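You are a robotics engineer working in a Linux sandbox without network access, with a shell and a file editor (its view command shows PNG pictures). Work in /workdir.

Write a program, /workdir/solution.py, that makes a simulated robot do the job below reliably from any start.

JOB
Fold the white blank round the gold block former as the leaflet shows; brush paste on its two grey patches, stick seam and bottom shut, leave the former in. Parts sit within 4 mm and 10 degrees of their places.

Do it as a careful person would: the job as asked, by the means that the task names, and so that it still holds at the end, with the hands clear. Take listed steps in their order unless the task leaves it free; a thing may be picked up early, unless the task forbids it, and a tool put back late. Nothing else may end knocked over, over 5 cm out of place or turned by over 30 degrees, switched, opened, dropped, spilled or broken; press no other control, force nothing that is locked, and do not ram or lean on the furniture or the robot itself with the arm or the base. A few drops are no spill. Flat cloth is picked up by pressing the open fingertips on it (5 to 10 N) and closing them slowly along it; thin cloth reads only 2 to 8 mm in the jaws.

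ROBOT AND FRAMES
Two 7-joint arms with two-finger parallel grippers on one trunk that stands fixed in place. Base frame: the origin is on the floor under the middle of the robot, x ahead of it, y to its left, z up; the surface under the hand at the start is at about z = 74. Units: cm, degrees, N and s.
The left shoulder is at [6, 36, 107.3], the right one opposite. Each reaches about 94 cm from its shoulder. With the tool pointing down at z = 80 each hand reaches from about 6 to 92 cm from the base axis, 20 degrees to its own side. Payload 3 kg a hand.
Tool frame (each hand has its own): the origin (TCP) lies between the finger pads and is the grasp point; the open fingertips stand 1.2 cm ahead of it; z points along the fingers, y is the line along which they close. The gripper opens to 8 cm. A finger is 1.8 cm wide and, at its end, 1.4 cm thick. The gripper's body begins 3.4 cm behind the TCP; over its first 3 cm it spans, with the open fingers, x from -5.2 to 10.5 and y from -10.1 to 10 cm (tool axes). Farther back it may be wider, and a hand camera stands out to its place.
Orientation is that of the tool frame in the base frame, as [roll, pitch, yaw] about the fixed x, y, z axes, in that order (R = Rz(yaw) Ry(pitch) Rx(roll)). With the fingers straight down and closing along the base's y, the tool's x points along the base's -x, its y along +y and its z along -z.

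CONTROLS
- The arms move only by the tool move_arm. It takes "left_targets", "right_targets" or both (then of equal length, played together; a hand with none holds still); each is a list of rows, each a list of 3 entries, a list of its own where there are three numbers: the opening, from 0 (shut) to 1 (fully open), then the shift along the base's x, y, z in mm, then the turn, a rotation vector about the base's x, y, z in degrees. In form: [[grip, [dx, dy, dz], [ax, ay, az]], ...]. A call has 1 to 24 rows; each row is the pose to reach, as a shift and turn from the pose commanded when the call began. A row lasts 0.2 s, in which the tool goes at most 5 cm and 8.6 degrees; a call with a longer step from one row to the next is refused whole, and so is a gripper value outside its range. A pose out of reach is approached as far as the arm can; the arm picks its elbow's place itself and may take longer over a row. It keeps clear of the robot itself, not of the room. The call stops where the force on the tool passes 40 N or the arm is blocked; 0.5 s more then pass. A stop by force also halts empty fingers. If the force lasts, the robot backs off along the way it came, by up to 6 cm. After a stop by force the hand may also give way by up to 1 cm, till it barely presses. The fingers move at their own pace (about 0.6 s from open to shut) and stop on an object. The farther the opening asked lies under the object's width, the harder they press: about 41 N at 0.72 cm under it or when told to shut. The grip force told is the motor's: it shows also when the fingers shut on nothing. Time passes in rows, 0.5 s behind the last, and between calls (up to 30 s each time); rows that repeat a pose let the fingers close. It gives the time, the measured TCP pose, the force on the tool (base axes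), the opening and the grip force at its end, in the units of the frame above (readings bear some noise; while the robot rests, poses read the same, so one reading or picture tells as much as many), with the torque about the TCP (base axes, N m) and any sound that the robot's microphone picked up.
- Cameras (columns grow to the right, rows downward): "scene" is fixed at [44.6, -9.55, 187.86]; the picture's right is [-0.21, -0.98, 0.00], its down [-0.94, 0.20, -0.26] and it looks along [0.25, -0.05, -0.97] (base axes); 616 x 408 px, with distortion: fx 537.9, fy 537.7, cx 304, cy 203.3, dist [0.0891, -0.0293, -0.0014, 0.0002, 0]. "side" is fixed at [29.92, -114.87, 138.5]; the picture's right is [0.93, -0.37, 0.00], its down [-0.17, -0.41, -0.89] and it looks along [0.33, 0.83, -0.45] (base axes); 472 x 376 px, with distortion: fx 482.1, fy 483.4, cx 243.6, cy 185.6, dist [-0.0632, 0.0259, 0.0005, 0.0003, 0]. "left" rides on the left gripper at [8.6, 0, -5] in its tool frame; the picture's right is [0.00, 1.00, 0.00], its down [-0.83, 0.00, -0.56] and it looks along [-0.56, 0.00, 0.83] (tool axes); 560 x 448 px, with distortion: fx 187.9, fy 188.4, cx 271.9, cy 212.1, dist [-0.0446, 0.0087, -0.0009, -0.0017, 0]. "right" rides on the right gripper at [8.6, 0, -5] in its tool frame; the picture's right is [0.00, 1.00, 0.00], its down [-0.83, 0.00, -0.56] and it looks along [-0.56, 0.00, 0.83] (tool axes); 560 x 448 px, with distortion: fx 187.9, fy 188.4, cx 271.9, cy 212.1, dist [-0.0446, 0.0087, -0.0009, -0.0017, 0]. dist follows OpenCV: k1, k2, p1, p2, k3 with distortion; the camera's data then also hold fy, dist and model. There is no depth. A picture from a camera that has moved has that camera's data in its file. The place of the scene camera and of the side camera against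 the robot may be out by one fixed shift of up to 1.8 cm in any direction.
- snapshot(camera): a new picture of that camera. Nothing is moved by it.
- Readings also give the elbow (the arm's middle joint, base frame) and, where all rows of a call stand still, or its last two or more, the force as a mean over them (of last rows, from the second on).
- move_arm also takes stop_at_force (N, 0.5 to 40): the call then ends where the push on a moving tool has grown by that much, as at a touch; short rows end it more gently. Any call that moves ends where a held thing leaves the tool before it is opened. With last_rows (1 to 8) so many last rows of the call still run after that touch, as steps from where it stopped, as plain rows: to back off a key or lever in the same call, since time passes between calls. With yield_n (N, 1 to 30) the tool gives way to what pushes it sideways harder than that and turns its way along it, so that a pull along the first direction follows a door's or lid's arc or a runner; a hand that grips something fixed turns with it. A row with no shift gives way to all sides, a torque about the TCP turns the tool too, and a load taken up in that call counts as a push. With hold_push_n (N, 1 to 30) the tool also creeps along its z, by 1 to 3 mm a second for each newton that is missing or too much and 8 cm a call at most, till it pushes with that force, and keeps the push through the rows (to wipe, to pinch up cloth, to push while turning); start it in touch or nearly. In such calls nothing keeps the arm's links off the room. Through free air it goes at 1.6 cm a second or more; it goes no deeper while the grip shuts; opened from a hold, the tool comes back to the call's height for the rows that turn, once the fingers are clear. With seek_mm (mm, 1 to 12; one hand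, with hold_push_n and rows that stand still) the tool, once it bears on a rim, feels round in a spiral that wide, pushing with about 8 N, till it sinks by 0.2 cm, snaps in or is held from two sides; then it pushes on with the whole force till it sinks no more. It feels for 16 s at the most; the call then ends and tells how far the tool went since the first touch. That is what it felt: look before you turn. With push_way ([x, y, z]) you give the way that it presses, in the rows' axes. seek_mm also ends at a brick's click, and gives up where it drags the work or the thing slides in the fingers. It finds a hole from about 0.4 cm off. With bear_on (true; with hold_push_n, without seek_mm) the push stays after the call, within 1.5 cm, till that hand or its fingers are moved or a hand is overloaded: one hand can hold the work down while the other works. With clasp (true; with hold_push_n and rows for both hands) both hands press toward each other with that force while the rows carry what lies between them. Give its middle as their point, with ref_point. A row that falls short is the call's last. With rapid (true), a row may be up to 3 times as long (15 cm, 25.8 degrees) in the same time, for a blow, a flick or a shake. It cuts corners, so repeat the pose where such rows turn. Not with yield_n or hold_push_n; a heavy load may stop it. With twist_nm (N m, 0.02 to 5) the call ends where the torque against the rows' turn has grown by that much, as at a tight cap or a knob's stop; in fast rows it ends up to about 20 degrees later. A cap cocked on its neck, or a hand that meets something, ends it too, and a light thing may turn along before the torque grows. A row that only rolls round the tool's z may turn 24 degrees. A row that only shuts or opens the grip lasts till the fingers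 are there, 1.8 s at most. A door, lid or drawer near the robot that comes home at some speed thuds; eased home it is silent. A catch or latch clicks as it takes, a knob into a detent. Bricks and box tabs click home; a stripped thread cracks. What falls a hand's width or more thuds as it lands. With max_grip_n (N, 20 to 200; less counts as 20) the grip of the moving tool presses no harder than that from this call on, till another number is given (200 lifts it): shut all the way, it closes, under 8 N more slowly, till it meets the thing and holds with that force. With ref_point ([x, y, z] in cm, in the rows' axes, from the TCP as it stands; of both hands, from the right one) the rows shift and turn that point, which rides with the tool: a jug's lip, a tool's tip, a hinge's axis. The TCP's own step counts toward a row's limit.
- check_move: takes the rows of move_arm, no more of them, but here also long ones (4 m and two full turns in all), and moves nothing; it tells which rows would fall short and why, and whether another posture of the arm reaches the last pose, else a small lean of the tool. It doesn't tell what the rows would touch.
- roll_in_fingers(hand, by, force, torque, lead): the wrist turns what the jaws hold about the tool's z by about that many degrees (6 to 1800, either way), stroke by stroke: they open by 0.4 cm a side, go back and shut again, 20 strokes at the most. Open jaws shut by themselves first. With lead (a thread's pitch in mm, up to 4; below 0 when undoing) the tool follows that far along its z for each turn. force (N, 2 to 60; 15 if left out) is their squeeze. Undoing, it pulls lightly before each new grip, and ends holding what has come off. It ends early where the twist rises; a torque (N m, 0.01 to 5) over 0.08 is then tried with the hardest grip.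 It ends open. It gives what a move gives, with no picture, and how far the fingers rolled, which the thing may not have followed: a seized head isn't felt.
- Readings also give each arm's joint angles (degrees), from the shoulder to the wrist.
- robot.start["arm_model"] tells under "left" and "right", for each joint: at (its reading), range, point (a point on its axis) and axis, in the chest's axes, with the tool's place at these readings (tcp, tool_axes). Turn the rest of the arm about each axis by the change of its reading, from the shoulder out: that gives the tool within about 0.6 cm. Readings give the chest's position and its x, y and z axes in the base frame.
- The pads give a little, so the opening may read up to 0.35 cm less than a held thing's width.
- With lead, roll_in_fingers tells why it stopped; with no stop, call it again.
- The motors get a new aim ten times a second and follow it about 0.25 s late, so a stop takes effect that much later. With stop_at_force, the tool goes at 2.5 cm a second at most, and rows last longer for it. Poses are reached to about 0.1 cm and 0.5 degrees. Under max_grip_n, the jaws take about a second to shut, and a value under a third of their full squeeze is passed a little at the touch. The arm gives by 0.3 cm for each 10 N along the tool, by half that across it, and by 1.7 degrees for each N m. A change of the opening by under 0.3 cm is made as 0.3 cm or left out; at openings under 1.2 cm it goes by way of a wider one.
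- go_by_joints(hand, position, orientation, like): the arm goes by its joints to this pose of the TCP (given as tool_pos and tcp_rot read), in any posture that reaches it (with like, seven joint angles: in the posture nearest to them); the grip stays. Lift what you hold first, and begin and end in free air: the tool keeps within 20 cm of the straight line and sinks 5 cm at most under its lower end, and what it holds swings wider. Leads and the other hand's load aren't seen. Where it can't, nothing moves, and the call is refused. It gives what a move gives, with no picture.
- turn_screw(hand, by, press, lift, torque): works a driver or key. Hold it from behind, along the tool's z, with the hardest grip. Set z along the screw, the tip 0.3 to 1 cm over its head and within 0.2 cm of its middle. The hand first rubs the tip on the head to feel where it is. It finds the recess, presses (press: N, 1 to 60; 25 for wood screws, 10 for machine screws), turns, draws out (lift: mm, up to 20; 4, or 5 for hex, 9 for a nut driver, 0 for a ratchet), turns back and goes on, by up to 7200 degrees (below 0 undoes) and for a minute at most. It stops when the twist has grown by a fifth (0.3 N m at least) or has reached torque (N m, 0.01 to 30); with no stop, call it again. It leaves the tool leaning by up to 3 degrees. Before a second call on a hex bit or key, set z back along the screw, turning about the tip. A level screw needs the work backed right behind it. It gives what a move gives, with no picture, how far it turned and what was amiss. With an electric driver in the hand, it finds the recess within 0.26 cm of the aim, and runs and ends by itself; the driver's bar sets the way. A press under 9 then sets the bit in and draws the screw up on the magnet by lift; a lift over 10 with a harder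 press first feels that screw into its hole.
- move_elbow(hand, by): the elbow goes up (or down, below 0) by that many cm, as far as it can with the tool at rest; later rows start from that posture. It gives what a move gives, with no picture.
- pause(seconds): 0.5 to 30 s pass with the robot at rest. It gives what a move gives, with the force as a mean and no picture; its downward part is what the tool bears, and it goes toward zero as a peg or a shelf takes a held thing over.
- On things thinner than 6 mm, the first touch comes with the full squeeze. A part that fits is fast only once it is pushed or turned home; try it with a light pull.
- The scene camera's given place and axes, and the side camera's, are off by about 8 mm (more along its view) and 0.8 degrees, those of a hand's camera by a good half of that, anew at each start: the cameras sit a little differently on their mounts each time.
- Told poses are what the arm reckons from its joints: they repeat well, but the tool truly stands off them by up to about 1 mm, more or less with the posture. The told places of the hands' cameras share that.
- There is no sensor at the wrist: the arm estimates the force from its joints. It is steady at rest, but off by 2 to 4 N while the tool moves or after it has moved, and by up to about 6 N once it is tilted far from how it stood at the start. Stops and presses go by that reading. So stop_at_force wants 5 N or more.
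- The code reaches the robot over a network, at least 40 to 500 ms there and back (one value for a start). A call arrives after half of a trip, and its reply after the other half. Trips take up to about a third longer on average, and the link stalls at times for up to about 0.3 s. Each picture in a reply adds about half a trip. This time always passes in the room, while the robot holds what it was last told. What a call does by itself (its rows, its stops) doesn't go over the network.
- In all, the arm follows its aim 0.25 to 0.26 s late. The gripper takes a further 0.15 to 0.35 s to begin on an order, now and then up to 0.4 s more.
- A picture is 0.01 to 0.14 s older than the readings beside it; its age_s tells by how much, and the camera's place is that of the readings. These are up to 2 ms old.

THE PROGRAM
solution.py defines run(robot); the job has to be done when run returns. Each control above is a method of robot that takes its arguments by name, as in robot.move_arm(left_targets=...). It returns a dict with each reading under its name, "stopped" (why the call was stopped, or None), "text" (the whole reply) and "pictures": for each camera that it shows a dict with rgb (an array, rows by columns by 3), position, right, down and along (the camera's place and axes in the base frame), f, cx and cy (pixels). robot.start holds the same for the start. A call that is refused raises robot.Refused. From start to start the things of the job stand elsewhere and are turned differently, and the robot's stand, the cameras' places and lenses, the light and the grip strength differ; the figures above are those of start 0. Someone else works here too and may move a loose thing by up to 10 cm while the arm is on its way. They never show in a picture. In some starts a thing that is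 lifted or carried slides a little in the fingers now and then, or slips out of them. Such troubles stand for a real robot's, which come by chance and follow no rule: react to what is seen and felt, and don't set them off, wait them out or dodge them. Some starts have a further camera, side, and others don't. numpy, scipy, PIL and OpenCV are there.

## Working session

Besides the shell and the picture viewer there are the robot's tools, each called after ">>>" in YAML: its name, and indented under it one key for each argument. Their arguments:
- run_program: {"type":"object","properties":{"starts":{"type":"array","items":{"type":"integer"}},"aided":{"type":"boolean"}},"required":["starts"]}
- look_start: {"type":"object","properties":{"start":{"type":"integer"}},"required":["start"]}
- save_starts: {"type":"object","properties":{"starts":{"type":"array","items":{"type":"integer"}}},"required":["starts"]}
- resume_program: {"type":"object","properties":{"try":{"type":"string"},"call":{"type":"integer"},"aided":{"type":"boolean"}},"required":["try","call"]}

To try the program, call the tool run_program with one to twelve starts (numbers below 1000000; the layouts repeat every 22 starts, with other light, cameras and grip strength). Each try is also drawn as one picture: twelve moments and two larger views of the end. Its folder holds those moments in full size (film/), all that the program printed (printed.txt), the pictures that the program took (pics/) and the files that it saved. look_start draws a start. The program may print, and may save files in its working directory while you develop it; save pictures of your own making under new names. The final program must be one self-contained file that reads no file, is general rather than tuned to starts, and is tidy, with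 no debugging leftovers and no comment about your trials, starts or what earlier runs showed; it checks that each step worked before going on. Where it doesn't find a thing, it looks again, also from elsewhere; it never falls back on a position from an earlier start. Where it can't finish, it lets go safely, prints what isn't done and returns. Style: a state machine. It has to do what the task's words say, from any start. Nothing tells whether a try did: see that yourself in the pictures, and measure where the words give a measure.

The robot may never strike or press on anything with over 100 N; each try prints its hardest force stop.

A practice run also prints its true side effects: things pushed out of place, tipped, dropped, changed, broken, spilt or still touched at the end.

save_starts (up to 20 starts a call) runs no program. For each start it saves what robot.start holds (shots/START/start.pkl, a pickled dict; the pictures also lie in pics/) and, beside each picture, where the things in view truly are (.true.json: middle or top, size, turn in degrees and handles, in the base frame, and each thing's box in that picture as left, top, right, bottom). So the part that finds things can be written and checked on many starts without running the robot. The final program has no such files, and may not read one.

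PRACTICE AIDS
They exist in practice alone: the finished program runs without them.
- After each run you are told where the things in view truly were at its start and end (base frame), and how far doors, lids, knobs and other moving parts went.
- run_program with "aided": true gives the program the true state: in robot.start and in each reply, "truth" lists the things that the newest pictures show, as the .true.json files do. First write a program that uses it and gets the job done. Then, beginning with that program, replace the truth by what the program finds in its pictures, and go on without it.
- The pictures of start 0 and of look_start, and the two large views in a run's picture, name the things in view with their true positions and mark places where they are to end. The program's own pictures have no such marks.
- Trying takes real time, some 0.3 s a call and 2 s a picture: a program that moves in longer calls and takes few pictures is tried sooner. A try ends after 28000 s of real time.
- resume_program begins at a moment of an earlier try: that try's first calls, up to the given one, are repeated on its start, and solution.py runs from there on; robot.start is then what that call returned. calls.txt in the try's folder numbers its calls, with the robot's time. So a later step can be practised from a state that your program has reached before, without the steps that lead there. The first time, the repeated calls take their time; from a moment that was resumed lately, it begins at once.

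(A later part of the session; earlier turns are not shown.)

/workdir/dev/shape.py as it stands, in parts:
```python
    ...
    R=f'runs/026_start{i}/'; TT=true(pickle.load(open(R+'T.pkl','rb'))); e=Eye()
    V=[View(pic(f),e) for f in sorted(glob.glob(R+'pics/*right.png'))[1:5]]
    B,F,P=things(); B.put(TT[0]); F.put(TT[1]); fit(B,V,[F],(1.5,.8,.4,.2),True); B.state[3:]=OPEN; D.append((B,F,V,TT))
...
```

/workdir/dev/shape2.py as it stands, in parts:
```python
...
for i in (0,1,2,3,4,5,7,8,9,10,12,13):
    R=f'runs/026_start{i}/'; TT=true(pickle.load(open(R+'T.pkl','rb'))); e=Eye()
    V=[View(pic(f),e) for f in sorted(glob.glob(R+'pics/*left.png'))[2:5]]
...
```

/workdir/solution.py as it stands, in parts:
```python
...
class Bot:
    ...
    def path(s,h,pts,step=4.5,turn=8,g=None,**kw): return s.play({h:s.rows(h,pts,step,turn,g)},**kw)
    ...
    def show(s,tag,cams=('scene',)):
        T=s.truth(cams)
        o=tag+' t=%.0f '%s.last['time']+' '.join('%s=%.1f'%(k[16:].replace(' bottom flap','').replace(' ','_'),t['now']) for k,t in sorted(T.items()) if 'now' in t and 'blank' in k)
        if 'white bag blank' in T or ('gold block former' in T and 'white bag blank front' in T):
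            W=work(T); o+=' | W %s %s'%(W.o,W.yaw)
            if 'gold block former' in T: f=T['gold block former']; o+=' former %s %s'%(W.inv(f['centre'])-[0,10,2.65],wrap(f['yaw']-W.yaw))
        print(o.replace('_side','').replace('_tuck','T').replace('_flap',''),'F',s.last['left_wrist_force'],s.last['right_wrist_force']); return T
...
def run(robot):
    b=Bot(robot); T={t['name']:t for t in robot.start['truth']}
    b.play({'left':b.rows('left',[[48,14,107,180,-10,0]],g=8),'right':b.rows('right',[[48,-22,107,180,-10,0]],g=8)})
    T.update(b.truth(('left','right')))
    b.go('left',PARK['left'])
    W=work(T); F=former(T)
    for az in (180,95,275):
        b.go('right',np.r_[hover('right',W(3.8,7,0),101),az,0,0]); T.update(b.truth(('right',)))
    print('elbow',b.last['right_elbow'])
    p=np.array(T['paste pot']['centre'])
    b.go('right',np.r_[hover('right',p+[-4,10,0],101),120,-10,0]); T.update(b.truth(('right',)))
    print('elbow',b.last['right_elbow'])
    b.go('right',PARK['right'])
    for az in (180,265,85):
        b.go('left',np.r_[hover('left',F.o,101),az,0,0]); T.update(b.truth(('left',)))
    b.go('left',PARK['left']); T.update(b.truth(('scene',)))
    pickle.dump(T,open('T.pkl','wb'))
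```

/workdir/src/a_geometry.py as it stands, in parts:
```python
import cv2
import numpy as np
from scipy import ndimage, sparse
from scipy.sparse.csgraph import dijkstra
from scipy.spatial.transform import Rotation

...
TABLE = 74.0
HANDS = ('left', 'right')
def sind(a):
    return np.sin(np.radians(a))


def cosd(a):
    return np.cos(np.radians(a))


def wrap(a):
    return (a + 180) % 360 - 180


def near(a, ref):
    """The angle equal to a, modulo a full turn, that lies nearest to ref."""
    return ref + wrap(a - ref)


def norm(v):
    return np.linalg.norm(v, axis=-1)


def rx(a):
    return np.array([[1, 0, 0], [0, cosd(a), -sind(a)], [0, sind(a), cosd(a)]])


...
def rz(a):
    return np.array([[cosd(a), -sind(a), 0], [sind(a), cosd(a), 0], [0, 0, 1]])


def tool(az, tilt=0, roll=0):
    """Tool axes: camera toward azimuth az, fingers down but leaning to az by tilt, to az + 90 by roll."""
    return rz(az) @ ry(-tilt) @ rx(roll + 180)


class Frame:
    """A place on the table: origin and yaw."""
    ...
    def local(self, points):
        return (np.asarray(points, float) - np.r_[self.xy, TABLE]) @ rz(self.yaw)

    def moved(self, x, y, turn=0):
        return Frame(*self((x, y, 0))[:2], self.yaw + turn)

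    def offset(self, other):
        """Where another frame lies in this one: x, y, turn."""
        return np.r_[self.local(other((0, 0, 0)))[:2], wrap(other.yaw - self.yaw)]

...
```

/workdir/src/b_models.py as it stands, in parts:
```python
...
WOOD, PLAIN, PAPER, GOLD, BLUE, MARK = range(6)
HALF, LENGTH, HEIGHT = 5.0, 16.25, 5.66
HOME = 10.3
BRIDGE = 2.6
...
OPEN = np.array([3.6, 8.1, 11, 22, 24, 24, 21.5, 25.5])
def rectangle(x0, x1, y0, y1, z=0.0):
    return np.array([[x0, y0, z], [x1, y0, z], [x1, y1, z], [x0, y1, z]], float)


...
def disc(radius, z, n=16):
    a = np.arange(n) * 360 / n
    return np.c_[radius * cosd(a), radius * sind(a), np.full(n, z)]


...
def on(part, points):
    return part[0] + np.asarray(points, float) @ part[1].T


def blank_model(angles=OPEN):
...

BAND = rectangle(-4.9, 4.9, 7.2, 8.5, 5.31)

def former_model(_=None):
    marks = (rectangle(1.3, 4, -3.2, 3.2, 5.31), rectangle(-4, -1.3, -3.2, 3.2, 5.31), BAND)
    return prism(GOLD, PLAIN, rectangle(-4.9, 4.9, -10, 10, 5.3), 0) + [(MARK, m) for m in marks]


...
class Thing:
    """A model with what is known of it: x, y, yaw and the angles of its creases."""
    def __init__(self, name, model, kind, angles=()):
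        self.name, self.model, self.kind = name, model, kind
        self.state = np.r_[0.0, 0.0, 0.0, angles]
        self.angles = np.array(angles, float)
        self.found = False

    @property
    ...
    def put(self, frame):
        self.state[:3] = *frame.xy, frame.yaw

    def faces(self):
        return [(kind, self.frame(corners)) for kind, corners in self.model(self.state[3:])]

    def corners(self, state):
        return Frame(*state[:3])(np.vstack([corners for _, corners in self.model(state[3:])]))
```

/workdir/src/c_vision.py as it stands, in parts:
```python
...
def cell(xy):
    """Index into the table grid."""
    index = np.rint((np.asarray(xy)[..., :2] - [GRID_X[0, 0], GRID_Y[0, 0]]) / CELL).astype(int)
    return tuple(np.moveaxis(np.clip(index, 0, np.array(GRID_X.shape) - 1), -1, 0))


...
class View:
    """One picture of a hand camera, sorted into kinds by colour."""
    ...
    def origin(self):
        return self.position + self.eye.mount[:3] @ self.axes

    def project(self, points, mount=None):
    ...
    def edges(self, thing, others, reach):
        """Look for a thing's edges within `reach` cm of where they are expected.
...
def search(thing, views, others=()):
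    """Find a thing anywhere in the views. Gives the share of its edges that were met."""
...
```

```bash
cd /workdir; python3 - <<'E'
s=open('src/b_models.py').read()
s=s.replace("rectangle(-4.9, 4.9, 7.2, 8.5, 5.31)","rectangle(-4.9, 4.9, 7.28, 8.58, 5.31)").replace("rectangle(1.3, 4, -3.2, 3.2, 5.31), rectangle(-4, -1.3, -3.2, 3.2, 5.31)","rectangle(1.28, 4.05, -3.22, 3.22, 5.31), rectangle(-4.05, -1.28, -3.22, 3.22, 5.31)").replace("        self.found = False\n","")
open('src/b_models.py','w').write(s)
s=open('src/a_geometry.py').read()
s=s.replace("from scipy import ndimage, sparse\nfrom scipy.sparse.csgraph import dijkstra\n","from scipy import ndimage\n").replace("import cv2\n","from collections import Counter\n\nimport cv2\n")
open('src/a_geometry.py','w').write(s)
E
cat > src/d_arms.py <<'E'


# ---------------------------------------------------------------- arms
#
# A hand pose is [x, y, z, az, tilt, roll]; openings are in cm.

SHOULDER = {'left': np.array([6, 36, 107.3]), 'right': np.array([6, -36, 107.3])}
PARK = {'left': (32, 46, 106, 180, 0, 0), 'right': (32, -42, 106, 180, 0, 0)}
OTHER = {'left': 'right', 'right': 'left'}
WRIST_RANGE = 158


class Setback(Exception):
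    """A step did not go as planned."""


def bearing(hand, point):
    dx, dy = np.asarray(point)[:2] - SHOULDER[hand][:2]
    return np.degrees(np.arctan2(dy, dx))


def mid_azimuth(hand, point):
    """The hand's azimuth at a point with its wrist in the middle of its range."""
    return bearing(hand, point) + (135 if hand == 'left' else 225)


def spare_reach(hand, pose):
    """How much farther the arm could comfortably stretch at a pose."""
    axis = tool(*pose[3:])[:, 2]
    wrist = pose[:3] - 20.7 * axis - SHOULDER[hand]
    return 70.5 - np.hypot(wrist @ axis, norm(wrist - (wrist @ axis) * axis) - 8.8)


def reachable(hand, pose):
    return spare_reach(hand, pose) > 0 and abs(wrap(pose[3] - mid_azimuth(hand, pose))) < WRIST_RANGE


def within_reach(hand, pose):
    """The pose, drawn back toward the shoulder as far as needed."""
    pose = np.array(pose, float)
    while spare_reach(hand, pose) < 2:
        pose[:2] -= cosd(bearing(hand, pose)), sind(bearing(hand, pose))
    return pose


def turn_between(a, b):
    return Rotation.from_matrix(tool(*b[3:]) @ tool(*a[3:]).T).as_rotvec(degrees=True)


class Arms:
    """Moves the hands to absolute poses and keeps the newest readings."""

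    def __init__(self, robot):
        self.robot, self.reply = robot, robot.start
        self.pose = {h: np.array([0, 0, 0, mid_azimuth(h, self.reply[h + '_tool_pos']), 0, 0]) for h in HANDS}
        self.opening = {h: min(8.0, self.width(h)) for h in HANDS}
        for hand in HANDS:
            self.sync(hand)

    def width(self, hand):
        return self.reply[hand + '_width']

    def force(self, hand):
        return np.array(self.reply[hand + '_wrist_force'])

    def measured(self, hand):
        axes = Rotation.from_euler('xyz', self.reply[hand + '_tcp_rot'], degrees=True).as_matrix()
        az, pitch, roll = Rotation.from_matrix(axes @ rx(180)).as_euler('ZYX', degrees=True)
        return np.r_[self.reply[hand + '_tool_pos'], near(az, self.pose[hand][3]), -pitch, roll]

    def sync(self, hand):
        self.pose[hand] = self.measured(hand)

    def rows(self, hand, goals, step=4.5, opening=None):
        """Cut a path through poses (or points) into rows of at most `step` cm and 8 degrees."""
        rows, pose = [], self.pose[hand]
        opening = self.opening[hand] if opening is None else opening
        for goal in goals:
            goal = np.r_[goal, pose[len(goal):]]
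            goal[3] = near(goal[3], pose[3] if abs(wrap(goal[3] - pose[3])) < 15 else mid_azimuth(hand, goal))
            way = goal - pose
            turn = np.hypot(abs(way[3]) + abs(way[5]), way[4])
            n = max(1, int(np.ceil(max(norm(way[:3]) / step, turn / 8) - 1e-6)))
            rows += [(pose + way * i / n, opening) for i in range(1, n + 1)]
            pose = goal
        return rows

    def play(self, plan, **options):
        """Play rows for one hand or both. Tells whether a stop at a touch, if asked for, ended them."""
        total, done = max(map(len, plan.values())), 0
        plan = {hand: rows + rows[-1:] * (total - len(rows)) for hand, rows in plan.items()}
        while done < total:
            n = min(24, total - done)
            while any(abs(pose - self.pose[hand])[3:].sum() > 150
                      for hand, rows in plan.items() for pose, _ in rows[done:done + n]):
                n -= 1
            targets = {hand + '_targets': [[opening / 8, ((pose - self.pose[hand])[:3] * 10).tolist(),
                                            turn_between(self.pose[hand], pose).tolist()]
                                           for pose, opening in rows[done:done + n]]
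                       for hand, rows in plan.items()}
            self.reply = self.robot.move_arm(**targets, **options)
            done += n
            for hand, rows in plan.items():
                self.pose[hand], self.opening[hand] = rows[done - 1]
            short = any(norm((self.measured(h) - self.pose[h])[:3]) > 1.5
                        or norm(turn_between(self.measured(h), self.pose[h])) > 6 for h in plan)
            if self.reply['stopped'] or short:
                for hand in plan:
                    self.sync(hand)
                if self.reply['stopped'] and 'stop_at_force' in options:
                    return True
                raise Setback('the move ended early: ' + (self.reply['stopped'] or 'it fell short'))
        return False

    def move(self, hand, *goals, step=4.5, opening=None, **options):
        return self.play({hand: self.rows(hand, goals, step, opening)}, **options)

    def move_both(self, goals, opening=None):
        self.play({hand: self.rows(hand, [goal], opening=opening) for hand, goal in goals.items()})

    def settle(self, hand, *goals, step=4.5, opening=None):
        """Move through free air, and take out what the arm is off by at the end."""
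        self.move(hand, *goals, step=step, opening=opening)
        goal, measured = self.pose[hand], self.measured(hand)
        if norm((measured - goal)[:3]) > 0.07 or norm(turn_between(measured, goal)) > 0.4:
            self.sync(hand)
            self.move(hand, goal, goal)

    def shift(self, hand, by, step=3.0, **options):
        return self.move(hand, self.pose[hand][:3] + by, step=step, **options)

    def rise(self, hand, height, step=3.0):
        """Go straight up to a height above the table, unless higher already."""
        if self.pose[hand][2] < TABLE + height - 0.1:
            self.shift(hand, (0, 0, TABLE + height - self.pose[hand][2]), step)

    def grip(self, hand, opening):
        self.move(hand, *[self.pose[hand]] * 4, opening=opening)

    def touch(self, hand, by, force=7):
        """Creep along a shift until the hand meets something. Tells whether it did."""
        return self.shift(hand, by, 0.12, stop_at_force=force)

    def wait(self, seconds):
        self.reply = self.robot.pause(seconds=seconds)

    def park(self, hand):
        if norm((self.pose[hand] - PARK[hand])[:3]) > 1:
            self.rise(hand, 22)
            self.move(hand, PARK[hand])
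E
cat > src/e_layout.py <<'E'


# ---------------------------------------------------------------- room on the table

GRASP = 4.65
GAP = 2.5
CENTROID = np.array([3.8, 7, 0])
FOLD_YAW = 90


def outline(corners, spacing=1.5):
    return np.vstack([np.linspace(a, b, int(norm(b - a) / spacing) + 1, endpoint=False)
                      for a, b in zip(corners, np.roll(corners, -1, 0))])


def hull(faces):
    points = np.vstack([corners for _, corners in faces])
    return points[cv2.convexHull(points[:, :2].astype(np.float32), returnPoints=False).ravel()]


def depth_inside(mask):
    return (ndimage.distance_transform_edt(mask) - ndimage.distance_transform_edt(~mask)) * CELL


def covered(corners):
    """The cells of the table grid under a convex outline."""
    mask = np.zeros(GRID_X.shape, np.uint8)
    cv2.fillConvexPoly(mask, np.array(cell(corners)[::-1], np.int32).T.copy(), 1)
    return mask > 0


BLANK_RIM = outline(hull(blank_model()))
FORMER_RIM = outline(hull(former_model()))
LOADED_RIM = np.vstack([BLANK_RIM, FORMER_RIM + [0, HOME, 0]])
BACK_RIM = outline(rectangle(-HALF, HALF, 0, LENGTH))
HANDS_RIM = outline(rectangle(-22, 27, -14, 17))


def holding(frame, side, lift=0.0):
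    """The pose that holds a former standing at a frame; side says which end the camera is over."""
    return frame.pose((0, 0, GRASP + lift), 90 * side)


def sides(hand, *frames):
    """The ways in which a hand can hold a former at all of these frames."""
    return [side for side in (1, -1) if all(reachable(hand, holding(frame, side)) for frame in frames)]


def between(a, b, n):
    """n frames on the straight way from frame a to frame b, turning about the blank's centroid."""
    start, end = a(CENTROID)[:2], b(CENTROID)[:2]
    return [about(start + (end - start) * t, a.yaw + (b.yaw - a.yaw) * t) for t in np.arange(1, n + 1) / n]


def about(centroid, yaw):
    return Frame(*(centroid - (rz(yaw) @ CENTROID)[:2]), yaw)


def crowding(clearances, wanted):
    return np.sum(np.maximum(0, wanted - np.asarray(clearances)) ** 2)


class Layout:
    """Where the table is bare, not counting the blank and the former, and what follows from that."""

    def __init__(self, views, blank, former, pot):
        self.blank, self.former, self.pot = blank, former, pot
        bare = np.zeros(GRID_X.shape, bool)
        for view in views:
            bare |= view.plan(WOOD) > 0.5
        for thing in (blank, former):
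            bare |= ndimage.binary_dilation(covered(hull(thing.faces())), iterations=2)
        bare = ndimage.binary_opening(ndimage.binary_closing(bare, iterations=2), iterations=3)
        pieces, _ = ndimage.label(bare)
        bare = pieces == pieces[cell(blank.frame(CENTROID))]
        bare &= ~covered(pot.frame(disc(3, 0)))
        before_edge = (np.cumsum(bare, 0) == 0) & bare.any(0)
        self.table, self.room = depth_inside(bare), depth_inside(bare | before_edge)
        spots = [Frame(x, y, FOLD_YAW) for x in range(50, 63) for y in range(-14, 11)]
        self.site = min(spots, key=self.site_cost)

    def clearance(self, frame, rim, things=()):
        """How far a rim at a frame stays from whatever is on the table, the given things included."""
        points = frame(rim)
        gaps = [self.room[cell(points)].min()]
        for thing in things:
            edge = hull(thing.faces())[:, :2].astype(np.float32)
            gaps += [-cv2.pointPolygonTest(edge, (float(x), float(y)), True) for x, y, _ in points]
        return min(gaps)

    def support(self, frame, rim):
        return self.table[cell(frame(rim))].min()

    def site_cost(self, site):
        """The hands need room on three sides, and the arm on the pot's side some more."""
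        beside_pot = -site.local(self.pot.frame((0, 0, 0)))[0]
        return (crowding(self.clearance(site, HANDS_RIM), 3) + crowding(self.support(site, BACK_RIM), 3)
                + 0.5 * crowding(beside_pot, 34) + 0.3 * norm(site.xy - (57, -1)))

    def at_site(self, frame):
        return abs(wrap(frame.yaw - FOLD_YAW)) < 5 and norm(frame.xy - self.site.xy) < 2

    def loadable(self, frame, margin=0.0):
        """Whether the right hand can set the former on a blank that lies at a frame."""
        seat = frame.moved(0, HOME)
        return (spare_reach('right', holding(seat, 1)) > margin
                and self.clearance(seat, FORMER_RIM[FORMER_RIM[:, 1] > 5]) > 1.2 + margin)

    def blank_shift(self):
        """The easiest slide that makes the blank loadable."""
        frame = self.blank.frame
        shifts = [r * np.array([cosd(a), sind(a)]) for r in range(3, 19, 2) for a in range(0, 360, 15)]

        def cost(shift):
            way = [Frame(*(frame.xy + shift * t), frame.yaw) for t in (0.25, 0.5, 0.75, 1)]
            gaps = [self.clearance(f, BLANK_RIM, [self.former]) for f in way]
            return norm(shift) + 4 * crowding(gaps, 2) + 500 * (not self.loadable(way[-1], 2))
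        return min(shifts, key=cost)

    def former_spot(self, cost, turns=(0,)):
        """The cheapest place for the former, clear of the rest, from which it can go on."""
        frame = self.former.frame
        spots = [Frame(x, y, frame.yaw + turn) for x in range(38, 80, 3) for y in range(-25, 25, 3) for turn in turns]
        best, best_cost = None, 400
        for spot, least in sorted(((s, norm(frame.offset(s) * [1, 1, 0.1])) for s in spots), key=lambda pair: pair[1]):
            if least < best_cost:
                total = least + cost(spot) + 4 * crowding(
                    [self.clearance(spot, FORMER_RIM, [self.blank]), self.support(spot, FORMER_RIM) + 2], 3)
                if total < best_cost:
                    best, best_cost = spot, total
        if best is None:
            raise Setback('there is no room for the former')
        return best

    def drag_way(self, side):
        """Cost and frames of the best way to the site for the blank under the held former.

        It slides to a roomy place, turns there as far as the wrist allows and slides on.
        """
        start = self.blank.frame
        first, last = (holding(f.moved(0, HOME), side) for f in (start, self.site))
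        az = near(first[3], mid_azimuth('right', first))
        limits = mid_azimuth('right', last) + np.array([-1, 1]) * (WRIST_RANGE - 6) - az
        needed = wrap(FOLD_YAW - start.yaw)
        turn, left_over = min(((np.clip(t, *limits), abs(t - np.clip(t, *limits)))
                               for t in (needed, needed - 360 * np.sign(needed))), key=lambda pair: pair[1])
        end = about(self.site(CENTROID)[:2], start.yaw + turn)
        options = []
        for pivot in self.site(CENTROID)[:2] + np.mgrid[-3:16:3, -15:10:3].reshape(2, -1).T:
            before, after = about(pivot, start.yaw), about(pivot, end.yaw)
            lengths = norm(before.xy - start.xy), norm(end.xy - after.xy)
            way = (between(start, before, int(lengths[0] / 2) + 1) + between(before, after, int(abs(turn) / 6) + 1)
                   + between(after, end, int(lengths[1] / 2) + 1))
            gaps = [min(self.clearance(f, LOADED_RIM), self.support(f, BACK_RIM) + 3) for f in way]
            options.append((crowding(gaps, 4) + 0.3 * sum(lengths), way))
        cost, way = min(options, key=lambda option: option[0])
        return cost + 0.05 * abs(turn) + 20 * (left_over > 3), way
E
cat > src/f_job.py <<'E'


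# ---------------------------------------------------------------- the job

WALL_HAND, FRONT_HAND = 'right', 'left'
# The fingertips' edges on the camera's side and on the other, in tool axes.
UPPER, LOWER = np.array([0.9, 0, 1.2]), np.array([-0.9, 0, 1.2])
BRUSH_GRIP, BRUSH_LENGTH = 10.0, 8.8
SURVEYS = ((48, 14, -22), (54, 8, -28), (42, 24, -14))


def arc(centre, a0, a1, r0, r1, step=5):
    n = int(np.ceil(abs(a1 - a0) / step)) + 1
    return [(centre[0] + r * cosd(a), centre[1] + r * sind(a))
            for a, r in zip(np.linspace(a0, a1, n), np.linspace(r0, r1, n))]


class Job:
    """The state machine: each state is a method that returns the next state."""

    def __init__(self, robot):
        self.robot, self.arms = robot, Arms(robot)
        self.eyes = {hand: Eye() for hand in HANDS}
        self.blank = Thing('blank', blank_model, PAPER, OPEN)
        self.former = Thing('former', former_model, GOLD)
        self.pot = Thing('paste pot', pot_model, BLUE)
        self.layout = None
        self.visits = Counter()

    def run(self):
        state = self.survey
        while state:
            self.visits[state.__name__] += 1
            if self.visits[state.__name__] > 8:
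                print('Not done:', state.__name__)
                return
            state = self.enter(state)

    def enter(self, state):
        try:
            return state()
        except Setback as setback:
            print(f'{state.__name__}: {setback}')
            if state.__name__ in ('survey', 'choose', 'slide_blank', 'slide_former', 'relay', 'seat'):
                for hand in HANDS:
                    self.arms.grip(hand, 3.6)
                    self.arms.rise(hand, 24)
                return self.survey
            return None

    # ------------------------------------------------------------ looking

    def look(self, hand):
        return View(self.robot.snapshot(camera=hand)['pictures'][hand], self.eyes[hand])

    def others(self, thing):
        return [t for t in (self.blank, self.former) if t is not thing]

    def locate(self, thing, view, good=0.8):
        """Find a thing in a view, near where it is expected or else anywhere. Gives how far it is off."""
        before = thing.frame
        (share,), (number,) = fit(thing, [view], self.others(thing), (1.5, 0.8, 0.4, 0.2))
        if share < good or number < 8:
            if search(thing, [view], self.others(thing)) < good - 0.15:
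                thing.put(before)
                raise Setback(f'the {thing.name} is not to be seen')
            fit(thing, [view], self.others(thing))
        return norm(before.offset(thing.frame) * [1, 1, 0.15 * (thing is not self.pot)])

    def calibrate(self, hand, thing, point):
        """See a thing from three sides, which tells how the camera sits on the hand."""
        views = []
        hover = within_reach(hand, (*point[:2], TABLE + 27, 0, 0, 0))
        for turn in (0, -85, 85):
            self.arms.move(hand, np.r_[hover[:3], 180 + bearing(hand, hover) / 2 + turn, 0, 0])
            views.append(self.look(hand))
        eye = self.eyes[hand]
        self.locate(thing, views[0])
        shares, _ = fit(thing, views, self.others(thing), (2, 1.2, 0.6, 0.3, 0.2), calibrate=True)
        eye.calibrated = shares.min() > 0.8
        if not eye.calibrated:
            eye.mount = np.zeros(6)
            raise Setback(f'the views of the {thing.name} do not agree')
        return views

    def survey(self):
        """Find the three things and map the bare table."""
        x, left, right = SURVEYS[(self.visits['survey'] - 1) % len(SURVEYS)]
        views = []
        for tilt in (5, -15):
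            self.arms.move_both({'left': (x, left, 107, 180, tilt, 0), 'right': (x, right, 107, 180, tilt, 0)}, 8)
            views += [self.look(hand) for hand in HANDS]
        for thing, others in ((self.former, []), (self.blank, [self.former]), (self.pot, [])):
            if search(thing, views[2:], others) < 0.6:
                raise Setback(f'the {thing.name} is not to be seen')
        self.arms.park('left')
        close = self.calibrate('right', self.blank, self.blank.frame(CENTROID))
        for thing in (self.former, self.pot):
            fit(thing, [views[3]] + close, self.others(thing), (2, 1, 0.5, 0.3))
        self.layout = Layout(views[1::2] + close, self.blank, self.former, self.pot)
        return self.choose

    # ------------------------------------------------------------ the former onto the blank

    def choose(self):
        """Decide what brings the blank, with the former on it, nearer to where it is folded."""
        blank, former = self.blank.frame, self.former.frame
        x, y, turn = blank.moved(0, HOME + GAP).offset(former)
        slack = 1 + 0.3 * max(0, self.visits['seat'] - 2)
        if self.layout.at_site(blank) and abs(x) < 0.14 * slack and abs(y) < 0.4 and abs(turn) < 0.8 * slack:
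            return self.paste
        if not self.layout.loadable(blank):
            return self.slide_blank
        if sides('right', former, blank.moved(0, HOME)):
            return self.seat
        if sides('left', former) or sides('right', former):
            return self.relay
        return self.slide_former

    def slide(self, hand, point, shift):
        """Press the shut fingertips on a point and draw it along the table."""
        arms = self.arms
        arms.park(OTHER[hand])
        poses = [np.r_[point - tool(bearing(hand, point), tilt) @ (0, 0, 1.2), bearing(hand, point), tilt, 0]
                 for tilt in range(0, 41, 5)]
        pose = next((p for p in poses if spare_reach(hand, p) > 1), poses[-1])
        arms.rise(hand, 22)
        arms.move(hand, within_reach(hand, pose + [0, 0, 16, 0, 0, 0]), opening=0)
        arms.settle(hand, pose + [0, 0, 1.2, 0, 0, 0], step=2.5)
        if not arms.touch(hand, (0, 0, -1.6)):
            raise Setback('nothing lies under the fingers')
        arms.shift(hand, (0, 0, -0.25))
        arms.shift(hand, np.r_[shift, 0], step=1)
        arms.rise(hand, 24)

    def slide_blank(self):
        shift = self.layout.blank_shift()
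        frame = self.blank.frame
        self.slide('right', frame(CENTROID), 1.1 * shift)
        self.blank.put(Frame(*(frame.xy + shift), frame.yaw))
        self.arms.move('right', within_reach('right', np.r_[self.blank.frame(CENTROID)[:2], TABLE + 26, 260, 0, 0]), opening=8)
        self.locate(self.blank, self.look('right'))
        return self.choose

    def slide_former(self):
        frame = self.former.frame
        hand = max(HANDS, key=lambda h: spare_reach(h, holding(frame, 1)))
        spot = self.layout.former_spot(lambda s: 500 * (max(spare_reach(h, holding(s, 1)) for h in HANDS) < 3))
        self.slide(hand, frame((0, 0, 5.3)), spot.xy - frame.xy)
        self.former.put(spot)
        self.arms.move(hand, within_reach(hand, np.r_[spot.xy, TABLE + 24, self.arms.pose[hand][3], 0, 0]), opening=8)
        self.locate(self.former, self.look(hand))
        return self.choose

    def grasp_former(self, hand, side):
        """Take the former by the bridge between its pockets. Gives False if it was found elsewhere."""
        arms = self.arms
        arms.rise(hand, 18)
        arms.move(hand, within_reach(hand, holding(self.former.frame, side, 14)), opening=3.7)
        if self.locate(self.former, self.look(hand)) > 2.5:
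            raise Setback('the former is not where it was')
        frame = self.former.frame
        arms.settle(hand, holding(frame, side, 6), holding(frame, side, 2.6), step=2.5)
        if arms.move(hand, holding(frame, side), step=0.5, stop_at_force=9):
            raise Setback('the fingers missed the pockets')
        arms.grip(hand, 0)
        self.check_hold(hand, BRIDGE, 'former')

    def check_hold(self, hand, width, name):
        if not width - 0.5 < self.arms.width(hand) < width + 0.2:
            raise Setback(f'the {name} is not in the fingers')

    def carry_former(self, hand, side, target):
        """Lift the held former and set it down at a frame."""
        arms = self.arms
        lift = 1 if norm(self.former.frame.offset(target) * [1, 1, 0.2]) < 4 else 7
        arms.shift(hand, (0, 0, lift), step=1.5)
        arms.move(hand, holding(target, side, lift), step=3)
        self.check_hold(hand, BRIDGE, 'former')
        arms.settle(hand, holding(target, side, 0.7), step=1.5)
        if not arms.touch(hand, (0, 0, -1.3)):
            raise Setback('the former met nothing to stand on')
        self.former.put(target)

    def release_former(self, hand):
        self.arms.grip(hand, 3.7)
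        self.arms.shift(hand, (0, 0, 2.5), step=1)
        self.arms.rise(hand, 24)

    def relay(self):
        """Set the former down where the right hand can take it on to the blank."""
        hand = 'left' if sides('left', self.former.frame) else 'right'
        self.arms.park(OTHER[hand])
        if not self.eyes[hand].calibrated:
            self.calibrate(hand, self.former, self.former.frame.xy)
        frame, seat = self.former.frame, self.blank.frame.moved(0, HOME)

        def cost(spot):
            onward = all(sides('right', spot.moved(0, 0, t), seat) for t in (-4, 4))
            return 500 * (not (onward and sides(hand, frame, spot) and spare_reach('right', holding(spot, 1)) > 2))
        spot = self.layout.former_spot(cost, (0, -30, 30, -60, 60))
        side = min(sides(hand, frame, spot), key=lambda s: abs(wrap(frame.yaw + 90 * s - mid_azimuth(hand, frame.xy))))
        self.grasp_former(hand, side)
        self.carry_former(hand, side, spot)
        self.release_former(hand)
        self.locate(self.former, self.look(hand))
        return self.choose

    def seat(self):
        """Put the former on the back panel and, still holding it, draw the blank to the site."""
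        arms, hand, blank = self.arms, 'right', self.blank.frame
        arms.park('left')
        options = sides(hand, self.former.frame, blank.moved(0, HOME))
        if self.layout.at_site(blank):
            way, seat = [], blank.moved(0, HOME + GAP)
            side = min(options, key=lambda s: abs(near(blank.yaw + 90 * s, mid_azimuth(hand, seat.xy)) - arms.pose[hand][3]))
        else:
            (_, way), side = min(((self.layout.drag_way(s), s) for s in options), key=lambda pair: pair[0][0])
            seat = blank.moved(0, HOME)
        self.grasp_former(hand, side)
        self.carry_former(hand, side, seat)
        if way:
            level = arms.pose[hand][2] - TABLE - GRASP
            arms.shift(hand, (0, 0, -0.15))
            arms.move(hand, *[holding(f.moved(0, HOME), side, level - 0.15) for f in way])
            arms.shift(hand, (0, 0, 0.15))
            self.blank.put(way[-1])
            self.former.put(way[-1].moved(0, HOME))
        self.release_former(hand)
        view = self.look(hand)
        self.locate(self.former, view)
        self.locate(self.blank, view)
        return self.choose

    def paste(self):
        return None


def run(robot):
    Job(robot).run()
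E
cat > src/z_debug.py <<'E'


np.set_printoptions(precision=2,suppress=True,linewidth=200)
import pickle
class Spy:
    def __init__(s,r): s._r=r; s.T={t['name']:t for t in r.start.get('truth',[])}; s.log=[]; s.state=''; s.fresh=set()
    def __getattr__(s,k):
        f=getattr(s._r,k)
        if k in('start','Refused'): return f
        def g(**a):
            r=f(**a)
            if k=='snapshot':
                for t in r.get('truth',[]): s.T[t['name']]=t; s.fresh.add(t['name'])
            if 'time' in r: s.log.append((s.state,k,{x:r[x] for x in r if x.startswith(('left_','right_','time','stopped'))},[t for t in r.get('truth',[])] if k=='snapshot' else None))
            if k=='move_arm':
                extra=[l for l in r['text'].split('\n') if not l.startswith(('time','left_','right_','chest','left joints','right joints','stops so far'))]
                if extra and not (r['stopped'] and 'stop_at_force' in a): print('   TEXT',str(extra)[:200])
            return r
        return g
def angles(T): return ' '.join('%s=%.0f'%(''.join(w[0] for w in k[16:].split()),t['now']) for k,t in sorted(T.items()) if 'now' in t and 'blank' in k)
def trueW(T,fresh):
    if 'white bag blank' in fresh: b=T['white bag blank']; return Frame(*b['centre'][:2],b['yaw']).moved(0,-8.13)
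    if 'white bag blank front' in fresh and 'gold block former' in fresh and T['white bag blank front']['now']>80: return Frame(*T['white bag blank front']['centre'][:2],T['gold block former']['yaw']).moved(0,-8.23)
_enter=Job.enter
def enter(j,state):
    s=j.robot; s.state=state.__name__; s.fresh=set(); n=_enter(j,state); T=s.T
    if state.__name__!='choose':
        o='%s t=%.0f'%(state.__name__,j.arms.reply['time']); W=trueW(T,s.fresh)
        if W: o+=' W(%.1f %.1f %.0f) err%s'%(*W.xy,W.yaw,W.offset(j.blank.frame))
        if 'gold block former' in s.fresh:
            f=T['gold block former']; F=Frame(*f['centre'][:2],f['yaw']); o+=' Ferr%s'%F.offset(j.former.frame)
            if W: o+=' FinW%s'%W.offset(F)
        if state.__name__=='survey' and j.layout: o+=' site%s'%j.layout.site.xy
        if state.__name__ not in('survey','seat','relay','slide_blank','slide_former'): o+=' '+angles({k:T[k] for k in s.fresh})
        print(o)
    return n
Job.enter=enter
def run(robot):
    s=Spy(robot); j=Job(s)
    try: j.run()
    finally: pickle.dump((s.log,robot.start['arm_model']),open('log.pkl','wb'))
E
cat > build.sh <<'E'
cd /workdir; if [ "$1" = final ]; then cat src/[a-y]_*.py > solution.py; else cat src/[a-z]_*.py > solution.py; fi; python3 -m py_compile solution.py; rm -rf __pycache__
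E
sh build.sh
cat > dev/vis.py <<'E'
import json,glob,pickle,time,sys
for f in sorted(glob.glob('/workdir/src/[a-y]_*.py')): exec(compile(open(f).read(),f,'exec'))
np.set_printoptions(precision=2,suppress=True,linewidth=200)
def pic(path):
    c=json.load(open(path[:-4]+'.json')); c['rgb']=cv2.imread(path)[:,:,::-1].copy(); return c
def things(): return Thing('blank',blank_model,PAPER,OPEN),Thing('former',former_model,GOLD),Thing('pot',pot_model,BLUE)
def true(T):
    b=T['white bag blank']; f=T['gold block former']
    return Frame(*b['centre'][:2],b['yaw']).moved(0,-8.13),Frame(*f['centre'][:2],f['yaw']),Frame(*T['paste pot']['centre'][:2],0)
def overlay(view,ths,sc=2,reach=.3):
    im=cv2.resize(np.clip(view.rgb,0,255).astype(np.uint8)[:,:,::-1],None,fx=sc,fy=sc,interpolation=cv2.INTER_CUBIC)
    for th in ths:
        mix,n,off,met=view.edges(th,[t for t in ths if t is not th],reach); px=view.project(mix@th.corners(th.state)); m=(px*n).sum(1)-off
        for p,k,e in zip(px,met,m): cv2.circle(im,tuple(np.rint(((p+.5)*sc-.5)*16).astype(int)),20,(0,200,0) if k and abs(e)<.5 else (255,0,0) if k and abs(e)<1 else (0,0,255),-1,cv2.LINE_AA,4)
    return im
E
cat > dev/t5.py <<'E'
from vis import *
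ims=[]
for i in (0,1,2,3,4,5,7,8,9,10,12,13):
    R=f'runs/026_start{i}/'; TT=true(pickle.load(open(R+'T.pkl','rb'))); e=Eye()
    V=[View(pic(f),e) for f in sorted(glob.glob(R+'pics/*right.png'))[:5]]
    B,F,P=things(); B.put(TT[0]); F.put(TT[1]); P.put(TT[2]); fit(B,V[2:],[F],(1.5,.8,.4,.2),True)
    t=time.time(); L=Layout(V,B,F,P); im=np.zeros(GRID_X.shape+(3,),np.uint8); im[L.room>0]=(90,90,90); im[L.table>0]=(40,70,130)
    im=cv2.resize(im,None,fx=2,fy=2,interpolation=cv2.INTER_NEAREST)
    def draw(p,c): cv2.polylines(im,[(np.array(cell(p)[::-1],np.int32).T*2).copy()],True,c)
    draw(B.frame(BLANK_RIM),(255,255,255)); draw(F.frame(FORMER_RIM),(0,220,255)); draw(L.site(HANDS_RIM),(0,255,0)); draw(B.frame.moved(0,HOME)(FORMER_RIM),(0,120,155))
    o='%d site %s %.1f loadable %s'%(i,L.site.xy,L.site_cost(L.site),L.loadable(B.frame))
    if not L.loadable(B.frame): sh=L.blank_shift(); B.state[:2]+=sh; draw(B.frame(BLANK_RIM),(255,150,150)); o+=' shift %s'%sh
    o+=' R%s L%s direct%s'%(sides('right',F.frame),sides('left',F.frame),sides('right',F.frame,B.frame.moved(0,HOME)))
    for s in (1,-1): c,w=L.drag_way(s); o+=' | %.0f turn %.0f min %.1f'%(c,w[-1].yaw-B.frame.yaw,min(L.clearance(f,LOADED_RIM) for f in w))
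    draw(np.array([f(CENTROID) for f in w]),(255,0,255))
    print(o,'%.1fs'%(time.time()-t)); ims.append(im[::-1,::-1][40:,60:500])
cv2.imwrite('pics/m1.png',np.vstack([np.hstack(ims[k:k+4]) for k in (0,4,8)]))
E
python3 dev/t5.py
```

```text
0 site [ 57. -11.] 3.0 loadable True R[] L[] direct[] | 14 turn -139 min 10.5 | 18 turn 221 min 9.6 0.5s
1 site [57. 10.] 4.3 loadable True R[1, -1] L[1, -1] direct[1, -1] | 98 turn -7 min -2.1 | 98 turn -7 min -2.1 0.2s
2 site [53. -6.] 1.9 loadable True R[1, -1] L[1, -1] direct[1, -1] | 17 turn -157 min 6.0 | 19 turn 203 min 5.7 0.5s
3 site [57. -1.] 2.5 loadable True R[] L[1, -1] direct[] | 19 turn -203 min 4.5 | 17 turn 157 min 4.5 0.5s
4 site [58. -6.] 1.8 loadable True R[] L[] direct[] | 16 turn -160 min 6.7 | 18 turn 200 min 6.5 0.5s
5 site [57. -6.] 1.5 loadable True R[] L[] direct[] | 13 turn -69 min 4.5 | 24 turn 291 min 4.5 0.5s
7 site [61.  9.] 3.2 loadable True R[] L[1, -1] direct[] | 40 turn -169 min -0.5 | 41 turn 191 min -0.5 0.5s
8 site [57. -7.] 2.0 loadable True R[1, -1] L[1, -1] direct[1, -1] | 12 turn -95 min 3.0 | 21 turn 265 min 3.0 0.5s
9 site [56.  0.] 6.7 loadable True R[1, -1] L[1, -1] direct[1, -1] | 11 turn 34 min 2.5 | 11 turn 34 min 2.5 0.3s
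10 site [53.  3.] 1.7 loadable True R[1, -1] L[1, -1] direct[1, -1] | 23 turn -1 min 0.7 | 23 turn -1 min 0.7 0.2s
12 site [53. -5.] 1.7 loadable True R[] L[-1] direct[] | 13 turn -121 min 5.0 | 18 turn 239 min 5.0 0.5s
13 site [61. -6.] 26.9 loadable True R[1, -1] L[1, -1] direct[1, -1] | 75 turn -8 min -2.2 | 75 turn -8 min -2.2 0.2s
```

View /workdir/pics/m1.png

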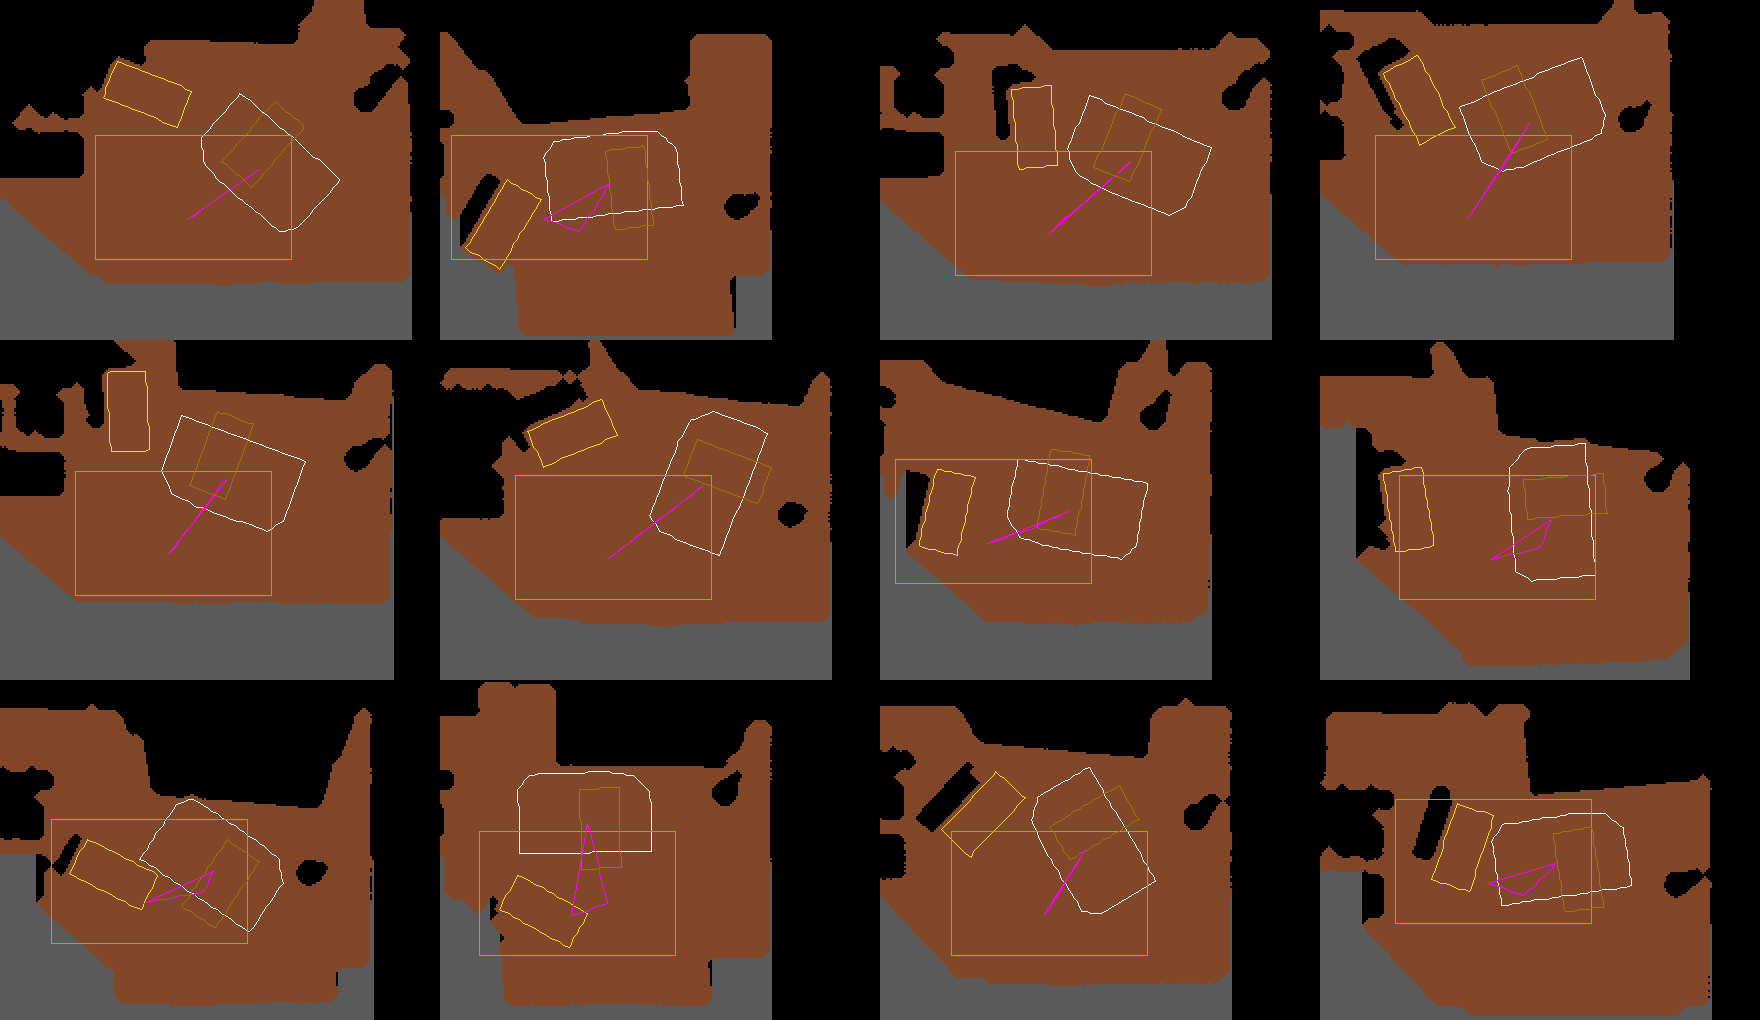

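```bash
cd /workdir; python3 - <<'E'
s=open('src/e_layout.py').read()
a=s.index("        bare = np.zeros(GRID_X.shape, bool)"); b=s.index("        bare = ndimage.binary_opening")
s=s[:a]+'''        bare, taken, hidden = (np.zeros(GRID_X.shape, bool) for _ in range(3))
        for view in views:
            behind = ndimage.binary_dilation(shadow(blank, view) | shadow(former, view), iterations=4)
            wood = view.plan(WOOD)
            bare |= wood > 0.5 if view.eye.calibrated else ndimage.binary_erosion(wood > 0.5, iterations=3)
            taken |= (wood <= 0.5) & ~behind
            hidden |= behind
        bare |= hidden & ~taken
'''+s[b:]
s=s.replace('''BLANK_RIM =''','''def shadow(thing, view):
    """The cells that a thing hides from a view."""
    rays = thing.corners(thing.state) - view.origin
    return covered(hull([(WOOD, view.origin + rays * (TABLE - view.origin[2]) / rays[:, 2:])]))


BLANK_RIM =''',1)
s=s.replace("HANDS_RIM = outline(rectangle(-22, 27, -14, 17))","HANDS_AREA = np.mgrid[-22:27:15j, -14:17:10j, 0:1].reshape(3, -1).T").replace("HANDS_RIM","HANDS_AREA")
open('src/e_layout.py','w').write(s)
s=open('src/f_job.py').read()
s=s.replace("Layout(views[1::2] + close,","Layout(views + close,")
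open('src/f_job.py','w').write(s)
s=open('dev/t5.py').read().replace("Layout(V,","Layout(V+[View(pic(R+'pics/002_left.png'),Eye())],").replace("HANDS_RIM","rectangle(-22,27,-14,17)")
open('dev/t5.py','w').write(s)
E
python3 dev/t5.py; sh build.sh
```

```text
0 site [ 57. -12.] 3.5 loadable True R[] L[] direct[] | 14 turn -139 min 9.8 | 18 turn 221 min 8.9 0.5s
1 site [56.  0.] 0.5 loadable True R[1, -1] L[1, -1] direct[1, -1] | 4 turn -7 min 5.0 | 4 turn -7 min 5.0 0.2s
2 site [57. -7.] 2.0 loadable True R[1, -1] L[1, -1] direct[1, -1] | 16 turn -157 min 9.8 | 18 turn 203 min 8.7 0.6s
3 site [59. -1.] 0.6 loadable True R[] L[1, -1] direct[] | 19 turn -203 min 4.5 | 17 turn 157 min 4.5 0.6s
4 site [60. -7.] 2.3 loadable True R[] L[] direct[] | 15 turn -160 min 6.0 | 17 turn 200 min 4.5 0.5s
5 site [57. -7.] 2.0 loadable True R[] L[] direct[] | 13 turn -69 min 4.5 | 24 turn 291 min 4.5 0.6s
7 site [57.  5.] 1.9 loadable True R[] L[1, -1] direct[] | 15 turn -169 min 8.4 | 16 turn 191 min 8.4 0.5s
8 site [57. -2.] 0.3 loadable True R[1, -1] L[1, -1] direct[1, -1] | 12 turn -95 min 3.5 | 21 turn 265 min 3.5 0.6s
9 site [56. -2.] 0.7 loadable True R[1, -1] L[1, -1] direct[1, -1] | 8 turn 34 min 3.5 | 8 turn 34 min 3.5 0.3s
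10 site [57.  2.] 1.1 loadable True R[1, -1] L[1, -1] direct[1, -1] | 6 turn -1 min 4.6 | 6 turn -1 min 4.6 0.3s
12 site [57. -1.] 0.0 loadable True R[] L[-1] direct[] | 12 turn -121 min 4.6 | 18 turn 239 min 4.6 0.5s
13 site [55. -7.] 2.1 loadable True R[1, -1] L[1, -1] direct[1, -1] | 7 turn -8 min 5.2 | 7 turn -8 min 5.2 0.3s
```

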